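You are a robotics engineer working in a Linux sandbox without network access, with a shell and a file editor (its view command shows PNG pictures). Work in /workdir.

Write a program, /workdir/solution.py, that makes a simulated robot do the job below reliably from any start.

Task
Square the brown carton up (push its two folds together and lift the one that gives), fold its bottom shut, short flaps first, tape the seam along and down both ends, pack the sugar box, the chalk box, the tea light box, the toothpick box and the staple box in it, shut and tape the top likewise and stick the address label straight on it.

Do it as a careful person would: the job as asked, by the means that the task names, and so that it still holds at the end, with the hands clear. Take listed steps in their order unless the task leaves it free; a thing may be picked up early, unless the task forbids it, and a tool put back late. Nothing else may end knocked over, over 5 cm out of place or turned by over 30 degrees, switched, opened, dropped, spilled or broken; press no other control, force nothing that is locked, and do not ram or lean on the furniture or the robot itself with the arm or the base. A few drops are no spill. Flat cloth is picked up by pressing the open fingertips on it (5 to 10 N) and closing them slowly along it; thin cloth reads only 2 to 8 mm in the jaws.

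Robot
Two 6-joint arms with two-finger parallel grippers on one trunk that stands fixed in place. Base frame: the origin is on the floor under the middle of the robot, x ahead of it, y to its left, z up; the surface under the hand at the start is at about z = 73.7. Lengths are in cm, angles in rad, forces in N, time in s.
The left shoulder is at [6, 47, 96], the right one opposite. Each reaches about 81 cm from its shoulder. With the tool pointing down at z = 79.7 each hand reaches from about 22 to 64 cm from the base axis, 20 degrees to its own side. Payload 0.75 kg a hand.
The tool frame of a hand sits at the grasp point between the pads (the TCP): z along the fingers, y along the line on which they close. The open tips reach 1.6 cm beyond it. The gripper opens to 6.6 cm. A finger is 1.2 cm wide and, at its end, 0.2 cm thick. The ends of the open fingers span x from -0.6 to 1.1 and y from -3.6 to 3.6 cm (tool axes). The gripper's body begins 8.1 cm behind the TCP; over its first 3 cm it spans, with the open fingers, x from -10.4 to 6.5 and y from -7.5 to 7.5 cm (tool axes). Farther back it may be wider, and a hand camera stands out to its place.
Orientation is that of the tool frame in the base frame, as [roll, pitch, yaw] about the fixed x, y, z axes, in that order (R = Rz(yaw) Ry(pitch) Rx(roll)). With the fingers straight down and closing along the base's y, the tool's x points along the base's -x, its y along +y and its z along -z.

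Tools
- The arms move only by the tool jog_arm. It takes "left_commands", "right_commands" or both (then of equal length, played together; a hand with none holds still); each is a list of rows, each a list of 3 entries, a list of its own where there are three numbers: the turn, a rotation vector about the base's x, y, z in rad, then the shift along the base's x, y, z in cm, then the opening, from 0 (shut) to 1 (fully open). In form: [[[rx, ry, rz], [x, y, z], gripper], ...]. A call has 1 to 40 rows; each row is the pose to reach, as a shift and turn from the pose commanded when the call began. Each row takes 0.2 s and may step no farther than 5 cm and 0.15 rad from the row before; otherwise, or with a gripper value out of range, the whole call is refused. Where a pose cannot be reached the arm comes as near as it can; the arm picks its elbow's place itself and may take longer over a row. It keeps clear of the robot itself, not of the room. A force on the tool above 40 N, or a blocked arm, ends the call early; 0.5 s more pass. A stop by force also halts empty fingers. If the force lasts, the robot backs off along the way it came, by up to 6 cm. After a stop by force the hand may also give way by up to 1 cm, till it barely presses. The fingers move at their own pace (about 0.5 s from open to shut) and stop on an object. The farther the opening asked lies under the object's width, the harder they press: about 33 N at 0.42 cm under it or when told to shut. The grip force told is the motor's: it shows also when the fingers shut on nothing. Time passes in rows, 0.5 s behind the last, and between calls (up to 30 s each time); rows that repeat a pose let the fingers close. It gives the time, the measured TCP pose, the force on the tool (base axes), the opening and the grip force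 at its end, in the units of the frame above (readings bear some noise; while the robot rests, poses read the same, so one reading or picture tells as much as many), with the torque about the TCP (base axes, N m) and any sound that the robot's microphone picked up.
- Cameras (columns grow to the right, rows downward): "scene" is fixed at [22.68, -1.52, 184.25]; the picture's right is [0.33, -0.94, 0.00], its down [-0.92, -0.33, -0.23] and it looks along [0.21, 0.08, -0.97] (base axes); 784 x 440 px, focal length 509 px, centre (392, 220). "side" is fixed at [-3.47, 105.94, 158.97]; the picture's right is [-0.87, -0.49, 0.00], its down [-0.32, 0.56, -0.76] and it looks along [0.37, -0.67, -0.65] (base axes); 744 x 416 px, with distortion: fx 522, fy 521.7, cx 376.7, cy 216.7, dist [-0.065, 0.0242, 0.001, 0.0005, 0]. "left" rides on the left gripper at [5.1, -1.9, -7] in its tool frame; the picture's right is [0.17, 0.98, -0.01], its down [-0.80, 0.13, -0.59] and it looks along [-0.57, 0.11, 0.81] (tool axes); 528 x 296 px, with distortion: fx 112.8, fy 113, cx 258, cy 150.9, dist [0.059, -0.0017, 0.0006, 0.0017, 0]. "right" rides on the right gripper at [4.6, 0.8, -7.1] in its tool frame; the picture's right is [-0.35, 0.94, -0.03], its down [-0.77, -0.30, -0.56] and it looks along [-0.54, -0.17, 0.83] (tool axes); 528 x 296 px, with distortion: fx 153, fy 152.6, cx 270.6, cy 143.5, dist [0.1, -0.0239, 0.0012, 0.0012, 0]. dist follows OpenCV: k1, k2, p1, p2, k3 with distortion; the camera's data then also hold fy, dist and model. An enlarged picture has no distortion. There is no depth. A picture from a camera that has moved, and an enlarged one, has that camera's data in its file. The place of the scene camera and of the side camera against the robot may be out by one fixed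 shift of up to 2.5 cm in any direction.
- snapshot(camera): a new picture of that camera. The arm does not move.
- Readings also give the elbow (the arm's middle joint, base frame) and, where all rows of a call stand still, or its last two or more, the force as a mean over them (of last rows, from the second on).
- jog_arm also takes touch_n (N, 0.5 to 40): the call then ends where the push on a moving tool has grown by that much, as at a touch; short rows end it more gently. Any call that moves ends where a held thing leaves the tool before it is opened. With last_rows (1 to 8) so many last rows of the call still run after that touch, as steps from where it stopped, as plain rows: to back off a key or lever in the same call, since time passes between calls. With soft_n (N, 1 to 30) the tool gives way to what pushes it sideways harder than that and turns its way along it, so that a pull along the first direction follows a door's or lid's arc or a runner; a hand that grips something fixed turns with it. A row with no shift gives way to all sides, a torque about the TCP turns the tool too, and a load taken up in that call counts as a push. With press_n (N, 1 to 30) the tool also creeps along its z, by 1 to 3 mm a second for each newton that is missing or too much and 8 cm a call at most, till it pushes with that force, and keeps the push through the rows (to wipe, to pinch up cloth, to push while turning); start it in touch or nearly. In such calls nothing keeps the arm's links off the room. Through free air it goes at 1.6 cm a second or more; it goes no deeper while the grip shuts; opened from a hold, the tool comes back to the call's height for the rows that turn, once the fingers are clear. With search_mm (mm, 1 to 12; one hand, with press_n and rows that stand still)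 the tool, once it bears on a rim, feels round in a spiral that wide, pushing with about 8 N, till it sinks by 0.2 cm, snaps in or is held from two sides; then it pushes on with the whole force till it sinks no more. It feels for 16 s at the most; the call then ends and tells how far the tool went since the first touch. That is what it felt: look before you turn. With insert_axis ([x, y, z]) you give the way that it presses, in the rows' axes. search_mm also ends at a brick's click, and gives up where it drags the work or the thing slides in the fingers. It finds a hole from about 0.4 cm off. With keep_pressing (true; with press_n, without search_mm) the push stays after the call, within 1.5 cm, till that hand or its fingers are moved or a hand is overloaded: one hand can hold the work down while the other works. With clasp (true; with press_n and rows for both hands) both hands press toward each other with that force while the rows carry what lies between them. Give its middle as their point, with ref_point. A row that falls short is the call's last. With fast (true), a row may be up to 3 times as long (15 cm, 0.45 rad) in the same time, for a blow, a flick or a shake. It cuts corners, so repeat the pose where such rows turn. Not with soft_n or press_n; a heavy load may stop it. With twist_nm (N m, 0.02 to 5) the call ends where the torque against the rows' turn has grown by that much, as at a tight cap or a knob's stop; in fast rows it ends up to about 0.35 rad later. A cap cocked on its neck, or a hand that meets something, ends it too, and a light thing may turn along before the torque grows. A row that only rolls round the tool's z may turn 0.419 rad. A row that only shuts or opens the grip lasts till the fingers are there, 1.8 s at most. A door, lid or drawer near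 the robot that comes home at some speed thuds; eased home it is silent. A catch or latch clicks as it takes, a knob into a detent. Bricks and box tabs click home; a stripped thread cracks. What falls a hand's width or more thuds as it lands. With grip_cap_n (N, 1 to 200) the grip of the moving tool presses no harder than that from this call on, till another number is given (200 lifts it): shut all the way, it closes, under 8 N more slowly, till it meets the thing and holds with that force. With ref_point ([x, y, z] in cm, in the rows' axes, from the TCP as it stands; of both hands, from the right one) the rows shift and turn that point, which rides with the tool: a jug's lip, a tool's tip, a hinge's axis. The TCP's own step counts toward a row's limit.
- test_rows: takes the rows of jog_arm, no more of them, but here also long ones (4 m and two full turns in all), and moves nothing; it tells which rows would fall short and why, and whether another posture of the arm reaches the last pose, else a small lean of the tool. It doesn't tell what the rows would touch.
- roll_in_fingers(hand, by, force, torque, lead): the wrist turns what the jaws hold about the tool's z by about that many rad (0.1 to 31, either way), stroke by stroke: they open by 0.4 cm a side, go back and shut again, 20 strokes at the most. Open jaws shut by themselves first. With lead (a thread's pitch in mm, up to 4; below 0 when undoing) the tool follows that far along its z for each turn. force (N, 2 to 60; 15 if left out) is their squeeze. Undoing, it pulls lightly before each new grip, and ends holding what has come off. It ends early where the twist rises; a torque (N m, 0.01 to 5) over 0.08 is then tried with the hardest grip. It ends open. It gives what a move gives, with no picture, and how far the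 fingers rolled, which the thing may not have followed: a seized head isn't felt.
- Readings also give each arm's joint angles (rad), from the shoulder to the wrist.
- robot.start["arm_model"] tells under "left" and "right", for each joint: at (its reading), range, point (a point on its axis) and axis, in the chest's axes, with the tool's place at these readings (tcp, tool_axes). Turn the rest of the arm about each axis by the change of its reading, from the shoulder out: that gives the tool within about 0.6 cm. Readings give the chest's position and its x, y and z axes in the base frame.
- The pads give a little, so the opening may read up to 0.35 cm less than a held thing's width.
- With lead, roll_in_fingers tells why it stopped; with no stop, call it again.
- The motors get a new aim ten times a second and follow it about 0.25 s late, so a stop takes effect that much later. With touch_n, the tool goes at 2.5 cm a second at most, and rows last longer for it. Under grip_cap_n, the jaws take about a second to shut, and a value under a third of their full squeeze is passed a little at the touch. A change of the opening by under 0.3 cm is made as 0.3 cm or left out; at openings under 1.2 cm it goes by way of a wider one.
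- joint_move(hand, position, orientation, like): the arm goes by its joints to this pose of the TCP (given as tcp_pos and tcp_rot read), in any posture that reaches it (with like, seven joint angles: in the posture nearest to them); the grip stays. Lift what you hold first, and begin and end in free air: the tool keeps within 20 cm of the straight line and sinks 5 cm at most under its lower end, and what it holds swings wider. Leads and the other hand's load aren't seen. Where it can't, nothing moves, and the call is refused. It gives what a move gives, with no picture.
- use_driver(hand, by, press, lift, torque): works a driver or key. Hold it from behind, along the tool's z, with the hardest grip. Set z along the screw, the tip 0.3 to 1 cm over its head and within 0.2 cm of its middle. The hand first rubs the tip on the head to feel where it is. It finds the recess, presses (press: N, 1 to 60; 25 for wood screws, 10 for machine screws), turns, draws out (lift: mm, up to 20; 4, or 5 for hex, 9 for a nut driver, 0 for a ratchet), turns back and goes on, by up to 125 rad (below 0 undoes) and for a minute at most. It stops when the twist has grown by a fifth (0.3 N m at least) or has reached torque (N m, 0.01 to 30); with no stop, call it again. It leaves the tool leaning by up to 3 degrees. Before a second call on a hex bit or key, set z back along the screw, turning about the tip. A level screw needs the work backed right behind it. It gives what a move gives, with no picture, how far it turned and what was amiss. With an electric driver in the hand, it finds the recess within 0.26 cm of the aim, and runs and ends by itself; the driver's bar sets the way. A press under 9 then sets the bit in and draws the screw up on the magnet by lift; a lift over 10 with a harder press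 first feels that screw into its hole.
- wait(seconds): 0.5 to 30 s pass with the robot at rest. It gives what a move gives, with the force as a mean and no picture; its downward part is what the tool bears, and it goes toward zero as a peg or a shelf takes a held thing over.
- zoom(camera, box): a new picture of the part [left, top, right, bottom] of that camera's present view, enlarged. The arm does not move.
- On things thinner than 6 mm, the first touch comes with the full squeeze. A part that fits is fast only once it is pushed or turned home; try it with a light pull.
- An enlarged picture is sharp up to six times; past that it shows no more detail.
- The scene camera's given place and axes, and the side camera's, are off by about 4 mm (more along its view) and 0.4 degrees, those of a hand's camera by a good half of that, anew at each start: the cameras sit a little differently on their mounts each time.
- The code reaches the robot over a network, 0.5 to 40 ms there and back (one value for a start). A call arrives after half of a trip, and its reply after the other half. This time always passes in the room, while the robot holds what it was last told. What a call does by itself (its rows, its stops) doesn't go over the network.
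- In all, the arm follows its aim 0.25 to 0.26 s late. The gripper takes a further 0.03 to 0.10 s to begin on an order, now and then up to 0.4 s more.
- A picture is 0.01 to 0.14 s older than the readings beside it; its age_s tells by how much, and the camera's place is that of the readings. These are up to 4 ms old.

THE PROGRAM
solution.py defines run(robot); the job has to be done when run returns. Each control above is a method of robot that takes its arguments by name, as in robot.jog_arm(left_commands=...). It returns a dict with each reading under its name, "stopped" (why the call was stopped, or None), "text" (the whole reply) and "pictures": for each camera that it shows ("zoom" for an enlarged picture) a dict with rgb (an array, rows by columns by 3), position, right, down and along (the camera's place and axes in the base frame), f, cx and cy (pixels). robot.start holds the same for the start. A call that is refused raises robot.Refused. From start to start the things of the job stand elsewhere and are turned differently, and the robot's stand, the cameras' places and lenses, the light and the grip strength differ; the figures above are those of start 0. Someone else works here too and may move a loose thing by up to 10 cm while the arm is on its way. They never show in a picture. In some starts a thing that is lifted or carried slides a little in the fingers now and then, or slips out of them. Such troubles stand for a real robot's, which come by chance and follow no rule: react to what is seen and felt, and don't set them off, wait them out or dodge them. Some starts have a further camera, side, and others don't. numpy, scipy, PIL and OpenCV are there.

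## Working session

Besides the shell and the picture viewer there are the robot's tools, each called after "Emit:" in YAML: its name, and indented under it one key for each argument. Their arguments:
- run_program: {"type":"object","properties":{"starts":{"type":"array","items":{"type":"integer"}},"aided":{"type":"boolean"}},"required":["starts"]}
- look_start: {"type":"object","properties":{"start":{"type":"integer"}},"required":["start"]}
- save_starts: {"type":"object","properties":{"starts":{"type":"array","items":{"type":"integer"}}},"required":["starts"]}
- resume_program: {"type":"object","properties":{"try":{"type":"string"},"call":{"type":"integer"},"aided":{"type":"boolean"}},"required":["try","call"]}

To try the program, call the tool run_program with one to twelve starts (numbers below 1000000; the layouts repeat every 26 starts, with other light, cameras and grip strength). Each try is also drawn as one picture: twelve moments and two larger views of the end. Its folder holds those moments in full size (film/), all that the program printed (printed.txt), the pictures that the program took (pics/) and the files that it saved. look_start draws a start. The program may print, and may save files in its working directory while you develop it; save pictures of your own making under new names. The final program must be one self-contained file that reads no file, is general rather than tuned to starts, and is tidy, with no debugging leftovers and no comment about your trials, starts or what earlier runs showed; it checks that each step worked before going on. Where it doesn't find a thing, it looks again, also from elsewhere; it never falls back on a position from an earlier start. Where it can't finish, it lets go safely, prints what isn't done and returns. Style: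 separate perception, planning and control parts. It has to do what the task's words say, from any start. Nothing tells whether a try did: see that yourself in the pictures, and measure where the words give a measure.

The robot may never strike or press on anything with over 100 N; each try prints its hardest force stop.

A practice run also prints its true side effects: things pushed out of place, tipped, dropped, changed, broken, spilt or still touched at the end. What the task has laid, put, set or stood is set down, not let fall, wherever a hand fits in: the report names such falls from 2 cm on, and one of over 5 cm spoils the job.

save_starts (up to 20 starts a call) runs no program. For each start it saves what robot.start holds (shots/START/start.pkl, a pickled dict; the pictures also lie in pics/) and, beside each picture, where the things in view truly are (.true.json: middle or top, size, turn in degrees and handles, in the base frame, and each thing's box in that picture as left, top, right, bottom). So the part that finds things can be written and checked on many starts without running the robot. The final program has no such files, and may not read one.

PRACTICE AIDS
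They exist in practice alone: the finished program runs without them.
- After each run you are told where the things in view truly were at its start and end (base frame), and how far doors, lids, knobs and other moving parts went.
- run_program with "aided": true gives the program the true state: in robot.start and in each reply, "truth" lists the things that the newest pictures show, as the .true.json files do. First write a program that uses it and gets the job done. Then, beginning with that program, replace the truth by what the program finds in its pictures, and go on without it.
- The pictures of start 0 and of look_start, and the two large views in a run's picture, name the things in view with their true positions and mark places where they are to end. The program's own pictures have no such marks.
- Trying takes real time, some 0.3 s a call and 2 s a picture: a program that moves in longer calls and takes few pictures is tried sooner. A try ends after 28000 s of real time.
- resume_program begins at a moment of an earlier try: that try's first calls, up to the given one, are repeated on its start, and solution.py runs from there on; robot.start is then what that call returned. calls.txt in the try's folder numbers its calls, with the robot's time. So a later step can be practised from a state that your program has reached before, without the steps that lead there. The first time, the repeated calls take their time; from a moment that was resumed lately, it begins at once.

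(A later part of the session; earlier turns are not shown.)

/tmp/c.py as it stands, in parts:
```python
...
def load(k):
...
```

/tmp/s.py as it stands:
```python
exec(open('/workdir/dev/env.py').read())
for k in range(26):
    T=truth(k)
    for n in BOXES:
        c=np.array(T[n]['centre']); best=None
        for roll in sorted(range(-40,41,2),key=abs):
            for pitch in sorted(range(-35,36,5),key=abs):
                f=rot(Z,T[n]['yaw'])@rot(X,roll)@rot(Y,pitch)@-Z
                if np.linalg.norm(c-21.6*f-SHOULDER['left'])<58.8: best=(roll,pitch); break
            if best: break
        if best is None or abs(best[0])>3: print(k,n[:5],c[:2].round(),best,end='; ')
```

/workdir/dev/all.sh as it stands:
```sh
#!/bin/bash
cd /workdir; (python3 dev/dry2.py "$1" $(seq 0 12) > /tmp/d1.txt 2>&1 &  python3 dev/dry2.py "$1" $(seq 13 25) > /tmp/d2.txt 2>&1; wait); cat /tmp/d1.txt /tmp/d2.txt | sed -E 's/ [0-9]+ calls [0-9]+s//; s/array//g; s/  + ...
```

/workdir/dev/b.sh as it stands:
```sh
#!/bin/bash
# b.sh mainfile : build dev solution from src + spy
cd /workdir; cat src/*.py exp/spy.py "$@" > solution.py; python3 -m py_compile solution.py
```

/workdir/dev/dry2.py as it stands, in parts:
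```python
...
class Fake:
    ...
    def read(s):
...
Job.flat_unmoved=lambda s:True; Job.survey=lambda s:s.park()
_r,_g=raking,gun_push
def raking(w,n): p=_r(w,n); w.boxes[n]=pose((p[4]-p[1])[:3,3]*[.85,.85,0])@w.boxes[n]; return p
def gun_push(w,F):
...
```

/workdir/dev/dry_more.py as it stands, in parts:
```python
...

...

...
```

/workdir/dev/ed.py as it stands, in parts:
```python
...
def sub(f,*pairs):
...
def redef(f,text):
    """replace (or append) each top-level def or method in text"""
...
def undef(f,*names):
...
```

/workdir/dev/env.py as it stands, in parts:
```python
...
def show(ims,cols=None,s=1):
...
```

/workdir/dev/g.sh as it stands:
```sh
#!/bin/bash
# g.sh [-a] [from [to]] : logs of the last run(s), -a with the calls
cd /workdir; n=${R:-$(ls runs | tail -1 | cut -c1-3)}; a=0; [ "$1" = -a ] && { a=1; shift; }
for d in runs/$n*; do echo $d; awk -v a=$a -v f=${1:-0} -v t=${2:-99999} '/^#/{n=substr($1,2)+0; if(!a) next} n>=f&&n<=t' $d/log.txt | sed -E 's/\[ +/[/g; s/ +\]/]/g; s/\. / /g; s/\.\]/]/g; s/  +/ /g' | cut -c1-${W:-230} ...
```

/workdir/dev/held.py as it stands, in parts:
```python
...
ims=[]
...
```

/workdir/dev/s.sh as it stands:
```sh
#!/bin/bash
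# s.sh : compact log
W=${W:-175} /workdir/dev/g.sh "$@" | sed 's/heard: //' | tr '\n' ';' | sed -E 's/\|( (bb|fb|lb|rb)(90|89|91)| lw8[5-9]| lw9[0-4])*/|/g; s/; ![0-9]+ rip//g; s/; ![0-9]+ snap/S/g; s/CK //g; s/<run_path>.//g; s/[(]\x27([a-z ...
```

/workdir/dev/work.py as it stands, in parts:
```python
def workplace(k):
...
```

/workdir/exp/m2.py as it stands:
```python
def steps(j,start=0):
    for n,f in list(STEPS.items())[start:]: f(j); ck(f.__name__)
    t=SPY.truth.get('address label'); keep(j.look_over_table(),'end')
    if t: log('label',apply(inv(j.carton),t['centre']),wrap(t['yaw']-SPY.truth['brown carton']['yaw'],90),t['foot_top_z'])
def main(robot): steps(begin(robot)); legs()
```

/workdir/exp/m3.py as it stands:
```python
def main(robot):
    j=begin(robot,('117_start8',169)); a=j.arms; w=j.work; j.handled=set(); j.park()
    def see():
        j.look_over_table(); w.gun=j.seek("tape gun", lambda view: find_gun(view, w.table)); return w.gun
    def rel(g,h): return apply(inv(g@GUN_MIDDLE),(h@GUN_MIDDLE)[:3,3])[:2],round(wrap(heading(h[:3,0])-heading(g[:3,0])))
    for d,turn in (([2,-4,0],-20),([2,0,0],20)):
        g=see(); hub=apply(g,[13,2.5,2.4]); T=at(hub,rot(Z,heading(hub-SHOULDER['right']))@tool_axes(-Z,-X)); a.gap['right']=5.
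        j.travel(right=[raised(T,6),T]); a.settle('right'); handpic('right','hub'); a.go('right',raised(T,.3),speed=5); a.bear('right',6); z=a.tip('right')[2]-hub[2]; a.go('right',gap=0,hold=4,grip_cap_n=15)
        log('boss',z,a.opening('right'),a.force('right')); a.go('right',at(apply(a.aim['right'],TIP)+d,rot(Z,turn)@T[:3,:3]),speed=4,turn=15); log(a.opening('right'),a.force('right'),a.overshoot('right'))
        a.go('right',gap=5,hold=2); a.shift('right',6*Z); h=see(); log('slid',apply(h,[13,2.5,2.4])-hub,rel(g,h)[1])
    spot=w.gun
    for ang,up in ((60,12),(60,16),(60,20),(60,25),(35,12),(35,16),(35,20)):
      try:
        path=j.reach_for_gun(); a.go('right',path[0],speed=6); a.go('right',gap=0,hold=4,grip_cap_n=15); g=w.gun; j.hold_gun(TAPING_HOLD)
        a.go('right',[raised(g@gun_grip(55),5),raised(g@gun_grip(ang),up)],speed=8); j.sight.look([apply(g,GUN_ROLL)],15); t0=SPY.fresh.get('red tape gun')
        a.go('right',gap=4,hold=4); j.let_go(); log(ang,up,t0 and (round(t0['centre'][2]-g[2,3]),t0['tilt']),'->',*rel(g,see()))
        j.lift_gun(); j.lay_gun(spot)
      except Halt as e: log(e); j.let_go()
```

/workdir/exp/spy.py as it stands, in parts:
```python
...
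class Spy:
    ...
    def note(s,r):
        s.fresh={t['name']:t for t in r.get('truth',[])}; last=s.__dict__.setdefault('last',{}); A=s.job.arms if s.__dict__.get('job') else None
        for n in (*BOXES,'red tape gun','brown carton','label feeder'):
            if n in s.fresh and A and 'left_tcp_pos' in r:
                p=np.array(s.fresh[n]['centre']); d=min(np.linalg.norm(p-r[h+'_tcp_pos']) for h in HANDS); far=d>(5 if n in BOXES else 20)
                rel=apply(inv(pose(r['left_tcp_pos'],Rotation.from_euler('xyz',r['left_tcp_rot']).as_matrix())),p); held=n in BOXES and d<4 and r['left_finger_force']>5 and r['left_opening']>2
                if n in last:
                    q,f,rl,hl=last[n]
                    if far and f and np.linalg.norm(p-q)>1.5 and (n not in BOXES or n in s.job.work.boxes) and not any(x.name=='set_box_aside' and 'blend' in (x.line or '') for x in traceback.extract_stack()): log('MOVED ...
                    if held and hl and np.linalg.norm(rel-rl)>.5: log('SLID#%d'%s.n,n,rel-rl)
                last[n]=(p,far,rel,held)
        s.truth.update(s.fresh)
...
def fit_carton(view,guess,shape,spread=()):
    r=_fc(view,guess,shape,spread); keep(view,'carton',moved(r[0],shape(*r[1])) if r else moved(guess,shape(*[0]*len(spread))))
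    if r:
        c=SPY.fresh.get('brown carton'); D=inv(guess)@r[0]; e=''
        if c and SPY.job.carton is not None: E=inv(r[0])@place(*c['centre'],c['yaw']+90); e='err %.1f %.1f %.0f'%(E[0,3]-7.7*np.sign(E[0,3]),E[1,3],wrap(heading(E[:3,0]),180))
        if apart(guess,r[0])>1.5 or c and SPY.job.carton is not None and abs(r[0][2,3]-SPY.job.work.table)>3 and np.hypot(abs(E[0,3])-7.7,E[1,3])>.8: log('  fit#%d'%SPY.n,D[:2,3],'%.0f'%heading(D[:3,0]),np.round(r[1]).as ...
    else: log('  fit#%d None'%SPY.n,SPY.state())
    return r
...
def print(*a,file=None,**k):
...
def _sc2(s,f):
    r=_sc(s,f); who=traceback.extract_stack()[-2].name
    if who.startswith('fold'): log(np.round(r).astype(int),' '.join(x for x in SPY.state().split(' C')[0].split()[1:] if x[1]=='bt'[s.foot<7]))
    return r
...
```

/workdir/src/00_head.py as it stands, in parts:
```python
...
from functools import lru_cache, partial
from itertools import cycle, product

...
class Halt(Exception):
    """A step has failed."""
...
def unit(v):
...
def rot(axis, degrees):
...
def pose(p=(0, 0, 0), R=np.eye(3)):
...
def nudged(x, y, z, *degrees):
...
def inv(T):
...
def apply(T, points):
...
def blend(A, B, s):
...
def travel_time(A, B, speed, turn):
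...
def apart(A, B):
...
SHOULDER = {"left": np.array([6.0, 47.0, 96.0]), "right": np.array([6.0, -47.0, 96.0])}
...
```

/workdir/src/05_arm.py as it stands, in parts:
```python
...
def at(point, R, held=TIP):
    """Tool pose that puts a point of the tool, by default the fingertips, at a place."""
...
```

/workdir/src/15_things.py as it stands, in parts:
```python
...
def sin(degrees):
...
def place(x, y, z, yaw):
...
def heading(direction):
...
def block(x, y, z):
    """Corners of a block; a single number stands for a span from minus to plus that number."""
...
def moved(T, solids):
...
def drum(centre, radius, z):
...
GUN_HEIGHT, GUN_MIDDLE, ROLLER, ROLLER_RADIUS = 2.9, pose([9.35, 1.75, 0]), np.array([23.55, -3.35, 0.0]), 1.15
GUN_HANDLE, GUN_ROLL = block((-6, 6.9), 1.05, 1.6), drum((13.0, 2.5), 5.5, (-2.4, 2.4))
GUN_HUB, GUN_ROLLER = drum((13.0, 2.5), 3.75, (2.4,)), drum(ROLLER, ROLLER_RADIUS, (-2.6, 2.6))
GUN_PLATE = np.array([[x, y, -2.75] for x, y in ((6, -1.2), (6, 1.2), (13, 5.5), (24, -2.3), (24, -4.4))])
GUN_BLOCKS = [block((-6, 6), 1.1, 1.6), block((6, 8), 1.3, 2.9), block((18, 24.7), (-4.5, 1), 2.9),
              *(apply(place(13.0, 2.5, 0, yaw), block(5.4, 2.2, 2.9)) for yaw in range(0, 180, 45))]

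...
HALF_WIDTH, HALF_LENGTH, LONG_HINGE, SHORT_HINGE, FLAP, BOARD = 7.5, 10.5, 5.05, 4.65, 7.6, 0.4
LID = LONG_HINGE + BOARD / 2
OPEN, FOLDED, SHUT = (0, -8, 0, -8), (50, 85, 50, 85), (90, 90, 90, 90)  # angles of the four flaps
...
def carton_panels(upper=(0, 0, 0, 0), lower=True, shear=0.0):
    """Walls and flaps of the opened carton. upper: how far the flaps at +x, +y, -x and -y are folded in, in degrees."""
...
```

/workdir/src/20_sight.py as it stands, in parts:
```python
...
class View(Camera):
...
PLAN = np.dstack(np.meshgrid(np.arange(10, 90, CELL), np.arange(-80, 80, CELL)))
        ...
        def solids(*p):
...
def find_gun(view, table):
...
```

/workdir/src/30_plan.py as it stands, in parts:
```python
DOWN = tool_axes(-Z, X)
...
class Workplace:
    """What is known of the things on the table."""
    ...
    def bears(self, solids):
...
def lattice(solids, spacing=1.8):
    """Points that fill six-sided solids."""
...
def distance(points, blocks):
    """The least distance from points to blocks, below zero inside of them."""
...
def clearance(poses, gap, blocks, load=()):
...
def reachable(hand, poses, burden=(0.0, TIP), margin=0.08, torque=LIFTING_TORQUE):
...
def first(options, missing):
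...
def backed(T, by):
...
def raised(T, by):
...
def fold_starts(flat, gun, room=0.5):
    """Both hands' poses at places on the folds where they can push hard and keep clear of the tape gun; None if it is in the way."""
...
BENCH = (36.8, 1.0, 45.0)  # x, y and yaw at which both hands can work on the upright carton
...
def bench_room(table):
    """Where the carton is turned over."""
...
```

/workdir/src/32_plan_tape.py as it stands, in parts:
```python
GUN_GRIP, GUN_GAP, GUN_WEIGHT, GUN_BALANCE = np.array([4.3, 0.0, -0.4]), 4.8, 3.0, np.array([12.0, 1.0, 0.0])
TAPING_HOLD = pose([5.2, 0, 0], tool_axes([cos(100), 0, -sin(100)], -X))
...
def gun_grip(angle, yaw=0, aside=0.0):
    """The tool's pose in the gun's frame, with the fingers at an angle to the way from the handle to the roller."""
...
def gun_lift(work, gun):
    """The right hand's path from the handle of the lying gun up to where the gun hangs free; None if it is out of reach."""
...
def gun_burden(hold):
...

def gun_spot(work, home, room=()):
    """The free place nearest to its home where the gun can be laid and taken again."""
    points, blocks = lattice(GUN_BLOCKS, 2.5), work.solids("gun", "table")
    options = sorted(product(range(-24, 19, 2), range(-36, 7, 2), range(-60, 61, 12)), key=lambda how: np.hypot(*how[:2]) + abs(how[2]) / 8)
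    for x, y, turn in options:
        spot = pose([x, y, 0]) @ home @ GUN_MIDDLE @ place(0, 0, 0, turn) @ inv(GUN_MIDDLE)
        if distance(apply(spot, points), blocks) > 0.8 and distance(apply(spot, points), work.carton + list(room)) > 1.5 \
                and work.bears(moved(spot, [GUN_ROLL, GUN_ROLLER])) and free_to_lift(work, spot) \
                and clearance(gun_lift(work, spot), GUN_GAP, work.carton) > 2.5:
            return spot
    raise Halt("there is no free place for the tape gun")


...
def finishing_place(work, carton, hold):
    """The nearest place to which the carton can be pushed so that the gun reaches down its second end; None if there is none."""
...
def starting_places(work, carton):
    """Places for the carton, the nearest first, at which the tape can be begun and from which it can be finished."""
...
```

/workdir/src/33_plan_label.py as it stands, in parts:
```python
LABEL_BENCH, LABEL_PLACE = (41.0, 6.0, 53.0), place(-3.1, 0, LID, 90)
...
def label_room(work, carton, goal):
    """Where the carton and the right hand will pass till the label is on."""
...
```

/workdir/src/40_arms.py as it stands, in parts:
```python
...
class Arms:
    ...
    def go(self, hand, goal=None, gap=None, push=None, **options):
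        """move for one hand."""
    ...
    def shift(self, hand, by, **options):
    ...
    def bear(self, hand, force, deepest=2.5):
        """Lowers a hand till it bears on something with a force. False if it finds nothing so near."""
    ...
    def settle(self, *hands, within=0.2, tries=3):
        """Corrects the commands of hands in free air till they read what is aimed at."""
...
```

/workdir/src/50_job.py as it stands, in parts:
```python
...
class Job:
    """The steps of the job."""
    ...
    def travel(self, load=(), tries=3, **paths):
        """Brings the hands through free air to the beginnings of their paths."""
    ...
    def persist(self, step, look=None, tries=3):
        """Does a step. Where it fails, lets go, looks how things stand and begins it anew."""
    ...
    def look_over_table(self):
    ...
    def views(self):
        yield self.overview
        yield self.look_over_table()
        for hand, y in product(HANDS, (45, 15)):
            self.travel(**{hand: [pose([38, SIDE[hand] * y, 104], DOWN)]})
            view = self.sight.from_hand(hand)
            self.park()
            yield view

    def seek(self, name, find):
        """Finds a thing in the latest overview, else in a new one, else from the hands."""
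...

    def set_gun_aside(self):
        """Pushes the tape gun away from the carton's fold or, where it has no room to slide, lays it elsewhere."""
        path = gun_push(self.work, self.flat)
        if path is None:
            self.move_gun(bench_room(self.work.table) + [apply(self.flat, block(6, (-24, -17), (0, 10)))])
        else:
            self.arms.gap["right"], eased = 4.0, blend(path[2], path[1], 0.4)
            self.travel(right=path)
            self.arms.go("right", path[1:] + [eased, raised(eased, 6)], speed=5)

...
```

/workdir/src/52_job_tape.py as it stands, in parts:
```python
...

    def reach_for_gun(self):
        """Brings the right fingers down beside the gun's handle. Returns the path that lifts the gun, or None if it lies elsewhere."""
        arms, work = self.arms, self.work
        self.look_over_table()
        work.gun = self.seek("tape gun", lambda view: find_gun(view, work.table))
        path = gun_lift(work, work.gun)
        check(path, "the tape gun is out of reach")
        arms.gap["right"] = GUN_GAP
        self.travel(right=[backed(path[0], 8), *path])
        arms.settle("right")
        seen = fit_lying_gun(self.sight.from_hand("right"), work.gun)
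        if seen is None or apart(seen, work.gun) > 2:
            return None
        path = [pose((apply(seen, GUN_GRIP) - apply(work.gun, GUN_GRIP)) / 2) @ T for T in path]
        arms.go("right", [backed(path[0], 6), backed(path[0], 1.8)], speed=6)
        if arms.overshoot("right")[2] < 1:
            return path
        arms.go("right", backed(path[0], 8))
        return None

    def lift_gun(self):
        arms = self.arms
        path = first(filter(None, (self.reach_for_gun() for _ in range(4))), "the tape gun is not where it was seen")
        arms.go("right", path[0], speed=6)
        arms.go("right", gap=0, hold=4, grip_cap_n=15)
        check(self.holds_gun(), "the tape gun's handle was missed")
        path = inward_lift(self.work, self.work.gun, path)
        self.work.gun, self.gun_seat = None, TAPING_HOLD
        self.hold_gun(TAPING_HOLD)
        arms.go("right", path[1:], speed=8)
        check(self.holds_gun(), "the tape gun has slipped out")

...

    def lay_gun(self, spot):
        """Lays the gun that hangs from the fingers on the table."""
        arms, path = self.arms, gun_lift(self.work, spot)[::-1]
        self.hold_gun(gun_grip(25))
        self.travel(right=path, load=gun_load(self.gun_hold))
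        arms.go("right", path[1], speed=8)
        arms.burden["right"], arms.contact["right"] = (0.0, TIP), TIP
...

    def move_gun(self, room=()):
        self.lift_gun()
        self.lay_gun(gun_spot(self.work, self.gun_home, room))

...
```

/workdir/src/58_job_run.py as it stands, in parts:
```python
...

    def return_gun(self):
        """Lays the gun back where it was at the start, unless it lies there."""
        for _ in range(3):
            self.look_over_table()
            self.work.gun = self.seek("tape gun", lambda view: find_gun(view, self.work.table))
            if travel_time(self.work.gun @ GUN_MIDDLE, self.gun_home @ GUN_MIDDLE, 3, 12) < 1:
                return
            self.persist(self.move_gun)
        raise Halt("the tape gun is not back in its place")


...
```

```bash
cd /workdir && dev/s.sh | sed 's/array//g'
```

```text
runs/121_start8; !180 right hand  (row 1: joint 6 at its end (1 is at the shoulder); short by 0.4 cm and 0.035 rad) [1.38, -0.21, 1.74, 0.;FAIL [settle move play call] FellShort: an arm fell short of its pose;
```

```bash
cd /workdir && sed -i 's/@tool_axes(-Z,-X)); a.gap/@DOWN); a.gap/' exp/m3.py && dev/b.sh exp/m2.py exp/m3.py
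```

```text
(no output)
```

Emit:
resume_program:
  try: "117_start8"
  call: 169
  aided: true

```text
start 8: the program ran to its end; ended at 1042 s after 398 calls; force stops 0; side effects: none; picture: runs/122_start8/film.png
truly, at the start (base frame, cm): brown carton middle [35.6, 12.9, 73.4], turned -95.0 degrees; sugar box middle [36.2, 35.0, 75.0], turned 71.0 degrees; brown carton inside top [31.1, 13.2, 81.0], turned -95.0 degrees; chalk box middle [64.1, 14.6, 74.3], turned -6.0 degrees; tea light box middle [54.4, 24.1, 74.9], turned -22.0 degrees; toothpick box middle [67.4, 27.3, 74.9], turned 80.0 degrees; staple box middle [48.9, 48.4, 74.5], turned 83.0 degrees; address label middle [35.0, -40.8, 80.7], turned -79.0 degrees; brown carton back bottom flap middle [25.5, -1.4, 74.3], turned to 0.0 degrees (shut 90.0, open 0.0); brown carton back wall middle [34.4, -2.1, 74.3], turned to 178.0 degrees (shut 90.0, open 0.0); brown carton front bottom flap middle [26.7, 13.6, 73.4], turned to 0.0 degrees (shut 90.0, open 0.0); brown carton back top flap middle [43.3, -2.8, 74.3], turned to 0.0 degrees (shut 90.0, open 0.0); brown carton left bottom flap middle [27.3, 16.5, 74.0], turned to 0.0 degrees (shut 90.0, open 0.0); brown carton left wall middle [35.8, 15.9, 74.0], turned to 2.0 degrees (shut 90.0, open 0.0); brown carton front top flap middle [44.4, 12.2, 73.4], turned to 0.0 degrees (shut 90.0, open 0.0); brown carton left top flap middle [44.3, 15.2, 74.0], turned to 0.0 degrees (shut 90.0, open 0.0)
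truly, at the end (base frame, cm): brown carton middle [31.9, -5.1, 85.8], turned -42.0 degrees; sugar box middle [37.2, 40.7, 75.0], turned 169.0 degrees; brown carton inside top [37.0, 0.6, 90.3], turned -42.0 degrees; chalk box middle [64.1, 14.6, 74.3], turned -6.0 degrees; tea light box middle [54.4, 24.1, 74.9], turned -22.0 degrees; toothpick box middle [67.4, 27.3, 74.9], turned 80.0 degrees; staple box middle [48.9, 48.4, 74.5], turned 83.0 degrees; address label middle [35.0, -40.8, 80.7], turned -80.0 degrees
truly, parts that move: brown carton back bottom flap turns from 90 (shut) to 0 (open) degrees: 0 at the start, 0 to 52.8 on the way, 52.8 at the end; brown carton back wall turns from 90 (shut) to 0 (open) degrees: 178 at the start, 90 to 178 on the way, 90 at the end; brown carton front bottom flap turns from 90 (shut) to 0 (open) degrees: 0 at the start, 0 to 52.9 on the way, 52.9 at the end; brown carton back top flap turns from 90 (shut) to 0 (open) degrees: 0 at the start, 0 to 0.7 on the way, 0.7 at the end; brown carton left bottom flap turns from 90 (shut) to 0 (open) degrees: 0 at the start, 0 to 87.3 on the way, 87.3 at the end; brown carton left wall turns from 90 (shut) to 0 (open) degrees: 2 at the start, 2 to 2 on the way, 2 at the end; brown carton front top flap turns from 90 (shut) to 0 (open) degrees: 0 at the start, 0 to 1.2 on the way, 1.2 at the end; brown carton left top flap turns from 90 (shut) to 0 (open) degrees: 0 at the start, 0 to 0 on the way, 0 at the end
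```

```bash
cd /workdir && dev/s.sh | sed 's/array//g'; python3 dev/w.py h=296 'v*hub.png'
```

```text
runs/122_start8;boss 0.1 2.8 [-5.8 -1.8 7.7];2.8 [-1.1 2.5 6.1] [-0.2 0.5 0.4];slid [2.3 -4.6 0] -16;boss 0.2 2.8 [-2 0.7 6.5];2.8 [-5.7 -1 2.9] [-0.2 0.3 0.2];slid [1.5 0.3 0] 12;60 12 (11, 19) -> [-1.5 -2.4] 10;60 16 (14, 21) -> [-2 -3.1] 15;60 20 (19, 21) -> [-2.3 -4.1] -3;60 25 (24, 20) -> [-3.6 -2.5] 15;35 12 (13, 5) -> [5.3 0.1] 9; !486 thud;35 16 (16, 4) -> [3.5 -1.3] 10; !535 thud;35 20 (21, 4) -> [6.8 -0.8] 15;
```

```bash
cd /workdir && cp -r src /tmp/src_117
cat > /tmp/e.py <<'E'
exec(open('/workdir/dev/ed.py').read())
undef('30_plan','gun_push')
sub('15_things',('GUN_HANDLE, GUN_ROLL = block((-6, 6.9), 1.05, 1.6), drum((13.0, 2.5), 5.5, (-2.4, 2.4))','GUN_BOSS = np.array([13.0, 2.5, 2.4])\nGUN_HANDLE, GUN_ROLL = block((-6, 6.9), 1.05, 1.6), drum(GUN_BOSS, 5.5, (-2.4, 2.4))'),('drum((13.0, 2.5), 3.75','drum(GUN_BOSS, 3.75'),('place(13.0, 2.5, 0, yaw)','place(*GUN_BOSS[:2], 0, yaw)'))
sub('32_plan_tape',('def gun_spot(','def gun_spots('))
redef('32_plan_tape','''
def free_to_lift(work, gun, room=0.8):
    """Whether the right hand has the room to take a gun that lies so."""
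    path = gun_lift(work, gun)
    return bool(path) and clearance(path, GUN_GAP, work.solids("gun", "table")) > room

def inward_lift(work, gun, path):
    """The lifting path with the gun nearly level and, as far as the table under it is free, slanting away from the table's edge."""
    points, blocks = apply(gun, lattice(GUN_BLOCKS, 2.5)), work.solids("gun", "table")
    drifts = sorted((far * rot(Z, bearing) @ X for far, bearing in product((14, 10, 6, 3), range(-75, 76, 15))), key=lambda drift: -drift[0])
    drifts = [drift for drift in drifts if all(distance(points + share * drift, blocks) > min(1.5, distance(points, blocks)) for share in (0.2, 0.5, 1))]
    for drift, tilt in product(drifts + [0 * X], (20, 0)):
        slanted = [pose(share * drift) @ T @ nudged(0, 0, 0, 0, tilt * min(1, 3 * share), 0) for T, share in zip(path, (0, 0.1, 0.4, 1))]
        if reachable("right", slanted, gun_burden(gun_grip(30))) and clearance(slanted[1:], 2.0, blocks) > 1.5:
            return slanted
    return path

def gun_spots(work, home, room=()):
    """Free places, the nearest to a home first, where the gun can lie and be taken again."""
    points, blocks = lattice(GUN_BLOCKS, 2.5), work.solids("gun", "table")
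    options = sorted(product(range(-24, 19, 2), range(-36, 13, 2), range(-60, 61, 12)), key=lambda how: np.hypot(*how[:2]) + abs(how[2]) / 8)
    for x, y, turn in options:
        spot = pose([x, y, 0]) @ home @ GUN_MIDDLE @ place(0, 0, 0, turn) @ inv(GUN_MIDDLE)
        if distance(apply(spot, points), blocks) > 0.8 and distance(apply(spot, points), work.carton + list(room)) > 1.5 \\
                and work.bears(moved(spot, [GUN_ROLL, GUN_ROLLER])) and free_to_lift(work, spot) \\
                and clearance(gun_lift(work, spot), GUN_GAP, work.carton) > 2.5:
            yield spot

def gun_slide(work, goal):
    """The path on which the right hand slides the gun to a goal by the boss on its hub; None if the way isn't free."""
    points, blocks = lattice(GUN_BLOCKS, 2.5) - GUN_BOSS, work.solids("gun", "table")
    bosses = [blend(work.gun @ pose(GUN_BOSS), goal @ pose(GUN_BOSS), share) for share in np.linspace(0, 1, 9)]
    rooms = [distance(apply(T, points), blocks) for T in bosses]
    if min(rooms) < min(0.5, rooms[0], rooms[-1]) - 0.1:
        return None
    outward = heading(bosses[4][:3, 3] - SHOULDER["right"]) - heading(bosses[4][:3, 0])
    for pitch, turn in product((0, 10, 20, -10), (0, 30, -30, 60, -60, 90, -90)):
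        path = [T @ at(0.85 * abs(sin(pitch)) * Z, rot(Z, outward + turn) @ rot(Y, -pitch) @ DOWN) for T in bosses]
        if reachable("right", path) and clearance(path + [raised(path[0], 6)], 5.0, blocks) > 0.8:
            return path
    return None
''')
sub('52_job_tape',('''    def reach_for_gun(self):
''','''    def locate_gun(self):
        self.look_over_table()
        self.work.gun = self.seek("tape gun", lambda view: find_gun(view, self.work.table))
        return self.work.gun

    def slide_gun(self, goals):
        """Slides the lying gun to the first of the goals to which its way is free. False if there is none."""
        arms = self.arms
        path = next(filter(None, (gun_slide(self.work, goal) for goal in islice(goals, 40))), None)
        if path:
            arms.gap["right"] = 5.0
            self.travel(right=[raised(path[0], 6), *path])
            arms.settle("right")
            arms.go("right", raised(path[0], 0.3), speed=5)
            arms.bear("right", 6, 1.5)
            arms.go("right", gap=0, hold=4, grip_cap_n=15)
            arms.go("right", [arms.aim["right"] @ inv(path[0]) @ T for T in path], speed=4, turn=15)
            arms.go("right", gap=5, hold=2)
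            arms.shift("right", 6 * Z, grip_cap_n=200)
        return bool(path)

    def reach_for_gun(self):
'''),('''        self.look_over_table()
        work.gun = self.seek("tape gun", lambda view: find_gun(view, work.table))
        path = gun_lift(work, work.gun)
''','''        if not free_to_lift(work, self.locate_gun(), 0.2) and self.slide_gun(gun_spots(work, work.gun)):
            return None
        path = gun_lift(work, work.gun)
'''),('''    def lay_gun(self, spot):
        """Lays the gun that hangs from the fingers on the table."""
''','''    def lay_gun(self, room):
        """Lays the gun that hangs from the fingers on the table, near its home but outside some room."""
        spot = first(gun_spots(self.work, self.gun_home, room), "there is no free place for the tape gun")
'''),('self.lay_gun(gun_spot(self.work, self.gun_home, room))','self.lay_gun(room)'),('reach_for_gun() for _ in range(4)','reach_for_gun() for _ in range(5)'))
sub('00_head',('cycle, product','cycle, islice, product'))
redef('50_job','''
    def set_gun_aside(self):
        """Slides the tape gun away from the carton's fold or, where its way isn't free, lays it elsewhere."""
        room = [apply(self.flat, block(1.5, (-24, -17), (0, 10)))]
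        if not self.slide_gun(spot for spot in gun_spots(self.work, self.work.gun, room) if fold_starts(self.flat, spot, 1.3)):
            self.move_gun(room + bench_room(self.work.table))
''')
redef('58_job_run','''
    def return_gun(self):
        """Brings the gun back to where it was at the start, unless it lies there."""
        for _ in range(5):
            if travel_time(self.locate_gun() @ GUN_MIDDLE, self.gun_home @ GUN_MIDDLE, 2.5, 12) < 1:
                return
            self.persist(lambda: self.slide_gun([self.gun_home]) or self.move_gun(), self.locate_gun)
        raise Halt("the tape gun is not back in its place")
''')
E
python3 /tmp/e.py; cat dev/dry2.py | cut -c1-200
```

```text
"""dry2.py 'j.step();...' k... : runs job steps on a fake robot"""
exec(open('/workdir/dev/env.py').read()); exec(open('/workdir/dev/work.py').read())
import traceback,types
class Fake:
    Refused=Exception
    def __init__(s):
        s.T=both(parked); s.q=both(lambda h:inverse(h,s.T[h])); s.g=both(lambda h:6.6); s.n=0; s.t=0; s.warn={}; s.start=s.read()
    def read(s):
        r=dict(text='',stopped=None,clock=s.t)
        for h in HANDS: r.update({h+'_tcp_pos':s.T[h][:3,3],h+'_tcp_rot':Rotation.from_matrix(s.T[h][:3,:3]).as_euler('xyz'),h+'_joint angles':np.insert(s.q[h]*MIRROR[h],2,0),h+'_opening':s.g[h],h+'_f
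        return r
    def joint_move(s,hand,position,orientation,like): s.T[hand]=pose(position,Rotation.from_euler('xyz',orientation).as_matrix()); return s.read()
    def wait(s,seconds): s.t+=seconds; return s.read()
    def jog_arm(s,**k):
        s.n+=1; who=[f.name for f in traceback.extract_stack() if '50_' in f.filename and f.name not in('travel','<lambda>','<genexpr>')][-1:]
        for h in HANDS:
            O=s.T[h]
            for r,p,g in k.get(h+'_commands',[]):
                T=pose(O[:3,3]+p,Rotation.from_rotvec(r).as_matrix()@O[:3,:3]); assert travel_time(s.T[h],T,5,8.59)<=1,('row too long',s.q[h],inverse(h,T,s.q[h]))
                q=inverse(h,T,s.q[h]); m=np.minimum(q-JOINT_LOW,JOINT_HIGH-q)
                if m.min()<0.02: s.warn[(*who,h[0],'j%d'%m.argmin())]=round(m.min(),2)
                if np.abs(q-s.q[h]).max()>0.5: s.warn[(*who,h[0],'jump#%d'%s.n)]=(s.q[h][3:],q[3:])
                c=distance(lattice(arm_solids(h,q,6.6*g)[:-2],3),[PLATFORM]+j.work.sign+j.work.feeder)
                if c<0.3: s.warn[(*who,h[0],'hit')]=min(round(c,1),s.warn.get((*who,h[0],'hit'),9))
                s.T[h],s.q[h],s.g[h]=T,q,g*6.6
        s.t+=0.5+0.2*max(len(k.get(h+'_commands',[])) for h in HANDS); return s.read()
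class NoSight:
    def __init__(s,*a): pass
    def __getattr__(s,n): return lambda *a,**k:s
Sight=NoSight; check=lambda *a:None
fit_carton=lambda v,g,shape,sp:(g,[0]*len(sp)); fit_arm=lambda *a:(np.zeros(6),pose(),pose()); find_box=lambda v,n,*a:j.work.boxes[n]
Job.flat_unmoved=lambda s:True; Job.survey=lambda s:s.park()
_r,_g=raking,gun_push
def raking(w,n): p=_r(w,n); w.boxes[n]=pose((p[4]-p[1])[:3,3]*[.85,.85,0])@w.boxes[n]; return p
def gun_push(w,F):
    p=_g(w,F)
    if p: d=p[2][:3,3]-p[1][:3,3]; w.gun=pose(d-2*unit(d))@w.gun
    return p
if os.path.exists('/workdir/dev/dry_more.py'): exec(open('/workdir/dev/dry_more.py').read())
for k in map(int,sys.argv[2:]):
    r=Fake(); j=Job(r); j.work,j.flat=workplace(k); j.gun_home=j.work.gun
    try: exec(sys.argv[1])
    except Exception: print('FAIL',[(f.name,f.lineno) for f in traceback.extract_tb(sys.exc_info()[2])][2:8],traceback.format_exc().strip().split("\n")[-1])
    print(k,r.n,'calls %ds'%r.t,*['%s=%s'%('/'.join(a),b) for a,b in r.warn.items()])
```

```bash
cd /workdir && python3 - <<'E'
exec(open('/workdir/dev/ed.py').read())
sub('dev/dry2.py',('_r,_g=raking,gun_push','_r,_g=raking,gun_slide'),('''def gun_push(w,F):
    p=_g(w,F)
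    if p: d=p[2][:3,3]-p[1][:3,3]; w.gun=pose(d-2*unit(d))@w.gun
''','''def gun_slide(w,F):
    p=_g(w,F)
    if p: print('s%.0f/%.0f'%(apart(p[0],p[-1]),np.degrees(np.arccos(-p[0][2,2]))),end=' '); w.gun=F
'''))
E
cat >> dev/dry_more.py <<'E'
_mg=Job.move_gun
Job.move_gun=lambda s,*a:(print('LIFT%d'%len(a),end=' '),_mg(s,*a))[1]
E
time dev/all.sh 'whole(j)'
```

```text
LIFT0 0;s4/0 LIFT0 1;s4/0 s16/0 2 lift_gun/r/jump#111=(([1.44, 0.13, 1.52]), ([1.96, 0.17, 0.99]));s6/20 LIFT0 3 overbend/l/jump#51=(([-1.39, 0.25, -0.01]), ([-0.89, 0.27, -0.52])) upend/r/jump#59=(([-1.87, 0.21, 2.06]), ([-1.28, 0.21, 1.48])) lift_gun/r/jump#340=(([-1.05, 0.15, -1.87]), ([-1.56, 0;s4/0 4;s6/0 5;s14/0 Trying again: the right hand cannot reach [ 55. -30. 81.].;s0/0 6 lift_gun/r/jump#114=(([-1.14, 0.14, -1.85]), ([-1.75, 0.16, -1.24])) lift_gun/r/jump#342=(([-1.14, 0.14, -1.85]), ([-1.75, 0.16, -1.24]));s6/0 s6/0 7;s18/0 8;LIFT0 9;LIFT0 10;s15/0 11 lift_gun/r/jump#104=(([-1.16, 0.14, -1.8 ]), ([-1.69, 0.17, -1.25]));LIFT0 12;s5/0 LIFT0 13;s16/0 14;LIFT0 15;LIFT0 16;LIFT0 17;s6/0 LIFT0 18 lift_gun/r/jump#123=(([-1.13, 0.14, -1.83]), ([-1.73, 0.16, -1.24]));LIFT0 19;LIFT0 20;s7/0 s12/0 21;s8/0 LIFT0 22;s16/0 23;s14/0 Trying again: the right hand cannot reach [ 55. -30. 81.].
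real	5m32.054s
user	10m37.673s
sys	0m0.290s
```

```bash
cd /workdir && cat > dev/ret.py <<'E'
exec(open('/workdir/dev/env.py').read()); exec(open('/workdir/dev/work.py').read())
def case(k):
    f='/tmp/ret%d.pkl'%k
    if not os.path.exists(f):
        w,flat=workplace(k); home=w.gun; w.boxes={}; z=w.table+LID+BOARD/2; K=place(*BENCH[:2],z,45); w.carton=moved(K,carton_panels(SHUT,False))
        K=finishing_place(w,next(starting_places(w,K)),TAPING_HOLD); w.carton=moved(K,carton_panels(SHUT,False)); goal=place(*LABEL_BENCH[:2],z,LABEL_BENCH[2])
        room=label_room(w,K,goal); w.gun=next(gun_spots(w,home,room)); w.carton=moved(goal,carton_panels(SHUT,False)); pickle.dump((w.__dict__,home,K,goal,room),open(f,'wb'))
    d,*r=pickle.load(open(f,'rb')); w=Workplace(); w.__dict__.update(d); return (w,*r)
def plot(groups,text):
    im=np.full((200,230,3),255,'u1')
    for solids,col in groups:
        for s in solids: cv2.polylines(im,[cv2.convexHull(np.round(np.c_[(20-s[:,1]),(85-s[:,0])]*2.5*16).astype(np.int32))],True,col,1,cv2.LINE_AA,4)
    cv2.putText(im,text,(3,12),0,.4,(0,0,0)); return im
E
cat > /tmp/a.py <<'E'
exec(open('dev/ret.py').read()); ims=[]
for k in (0,1,3,9,10,12,13,15,16,17):
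    w,home,K,goal,room=case(k); g=[GUN_HANDLE,GUN_ROLL,GUN_ROLLER]
    ims.append(plot([([PLAN[w.top>0]],(150,150,150)),(room,(220,220,160)),(w.feeder,(0,0,0)),(w.carton,(160,100,0)),(moved(home,g),(0,160,0)),(moved(w.gun,g),(255,0,0))],str(k)))
show(ims,5)
E
python3 /tmp/a.py
```

```text
(no output)
```

View /workdir/view/a.png

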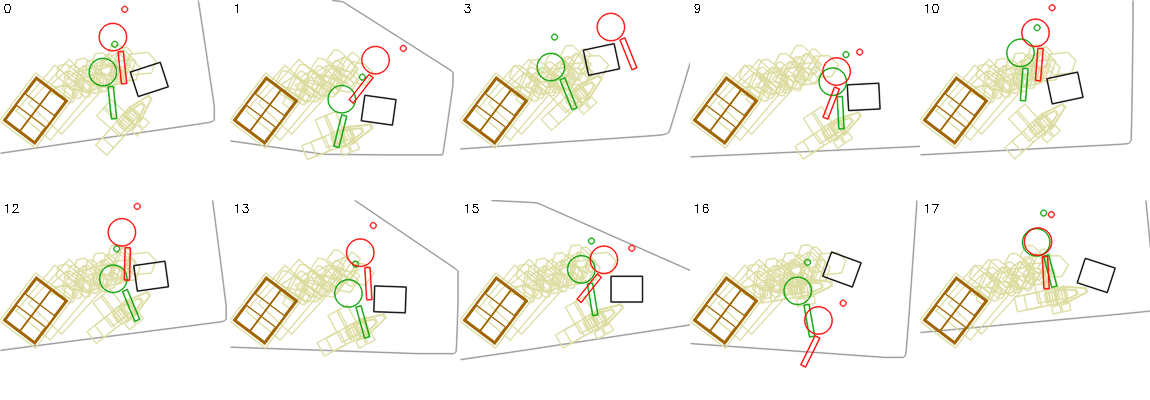

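```bash
cd /workdir && cat > /tmp/e.py <<'E'
exec(open('/workdir/dev/ed.py').read())
undef('32_plan_tape','gun_slide')
redef('32_plan_tape','''
def gun_tracks(work, goal):
    """Free ways over the table, the straightest first, along which the gun can slide to a goal."""
    points, blocks, shares = lattice(GUN_BLOCKS, 2.5), work.solids("gun", "table"), np.linspace(0, 1, 13)
    straight = [blend(work.gun @ GUN_MIDDLE, goal @ GUN_MIDDLE, share) @ inv(GUN_MIDDLE) for share in shares]
    for bulge in sorted(product(range(-12, 13, 4), range(-12, 13, 4), [0]), key=np.linalg.norm):
        track = [pose(np.multiply(bulge, 4 * share * (1 - share))) @ T for share, T in zip(shares, straight)]
        rooms = [distance(apply(T, points), blocks) for T in track]
        if min(rooms) > min(1.2, rooms[0], rooms[-1]) - 0.1 and work.bears([apply(track[6], GUN_HUB)]):
            yield track

def gun_slide(work, goal):
    """The path on which the right hand slides the gun to a goal, by its handle or by the boss on its hub; None if there is none."""
    holds = [gun_grip(angle, 0, aside) for aside, angle in product((0, 1, -1), (80, 60))]
    holds += [at(GUN_BOSS + (0.85 * sin(pitch) - 0.4) * Z, rot(Z, turn) @ rot(Y, -pitch) @ DOWN) for pitch, turn in product((0, 10, 20), range(0, 360, 30))]
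    for track, hold in product(islice(gun_tracks(work, goal), 4), holds):
        path = [backed(track[0] @ hold, 7), *(T @ hold for T in track), backed(track[-1] @ hold, 7)]
        if reachable("right", path, margin=0.15) and clearance(path, GUN_GAP, work.solids("gun", "table")) > 0.6:
            return path
    return None
''')
sub('32_plan_tape',('''        if reachable("right", slanted, gun_burden(gun_grip(30))) and clearance(slanted[1:], 2.0, blocks) > 1.5:''','''        steps = [blend(A, B, share) for A, B in zip(slanted, slanted[1:]) for share in (0.25, 0.5, 0.75, 1)]
        if reachable("right", steps, gun_burden(gun_grip(30)), 0.22) and clearance(slanted[1:], 2.0, blocks) > 1.5:'''))
redef('52_job_tape','''
    def slide_gun(self, goals):
        """Slides the lying gun to the first of the goals to which its way is free. False if there is none."""
        arms = self.arms
        path = next(filter(None, (gun_slide(self.work, goal) for goal in islice(goals, 20))), None)
        if path:
            arms.gap["right"] = GUN_GAP
            self.travel(right=path)
            arms.settle("right")
            arms.go("right", path[1], speed=5)
            arms.go("right", gap=0, hold=4, grip_cap_n=15)
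            arms.go("right", path[1:-1], speed=5, turn=15)
            arms.go("right", gap=GUN_GAP, hold=2)
            arms.go("right", path[-1], grip_cap_n=200)
        return bool(path)
''')
sub('dev/dry2.py',("print('s%.0f/%.0f'%(apart(p[0],p[-1]),np.degrees(np.arccos(-p[0][2,2]))),end=' ')","print('%s%.0f'%('hb'[int(p[1][2,3]>F[2,3]+2)],apart(p[0],p[-1])),end=' ')"))
E
python3 /tmp/e.py; time dev/all.sh 'whole(j)'
```

```text
h17 0;h4 b22 1;h4 h10 2;h6 LIFT0 3 overbend/l/jump#52=(([-1.39, 0.25, -0.01]), ([-0.89, 0.27, -0.52])) upend/r/jump#60=(([-1.87, 0.21, 2.06]), ([-1.28, 0.21, 1.48]));h1 4;b6 5;h11 6;h6 h6 7;b18 8;b7 9;h15 10;h12 11;LIFT0 12;b5 LIFT0 13;h15 14;LIFT0 15;h13 16;h6 17;h6 LIFT0 18;LIFT0 19;LIFT0 20;h7 h12 21;b8 h25 22;h16 23;h11 24;h4 b15 25;
real	5m44.198s
user	11m9.297s
sys	0m0.204s
```

```bash
cd /workdir && python3 - <<'E'
exec(open('/workdir/dev/ed.py').read())
sub('exp/spy.py',("np.linalg.norm(rel-rl)>.5","np.linalg.norm(rel-rl)>1.8"),("apart(guess,r[0])>1.5 or","apart(guess,r[0])>3.5 or"),("E[1,3])>.8","E[1,3])>1.4"),("if who.startswith('fold'): log","if who.startswith('fold') and (r[1]<45 and r[3]<45 or abs(r[1]-25)<20 or 'long' in who and min(r[::2])<40): log"))
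E
dev/b.sh exp/m2.py
```

```text
(no output)
```

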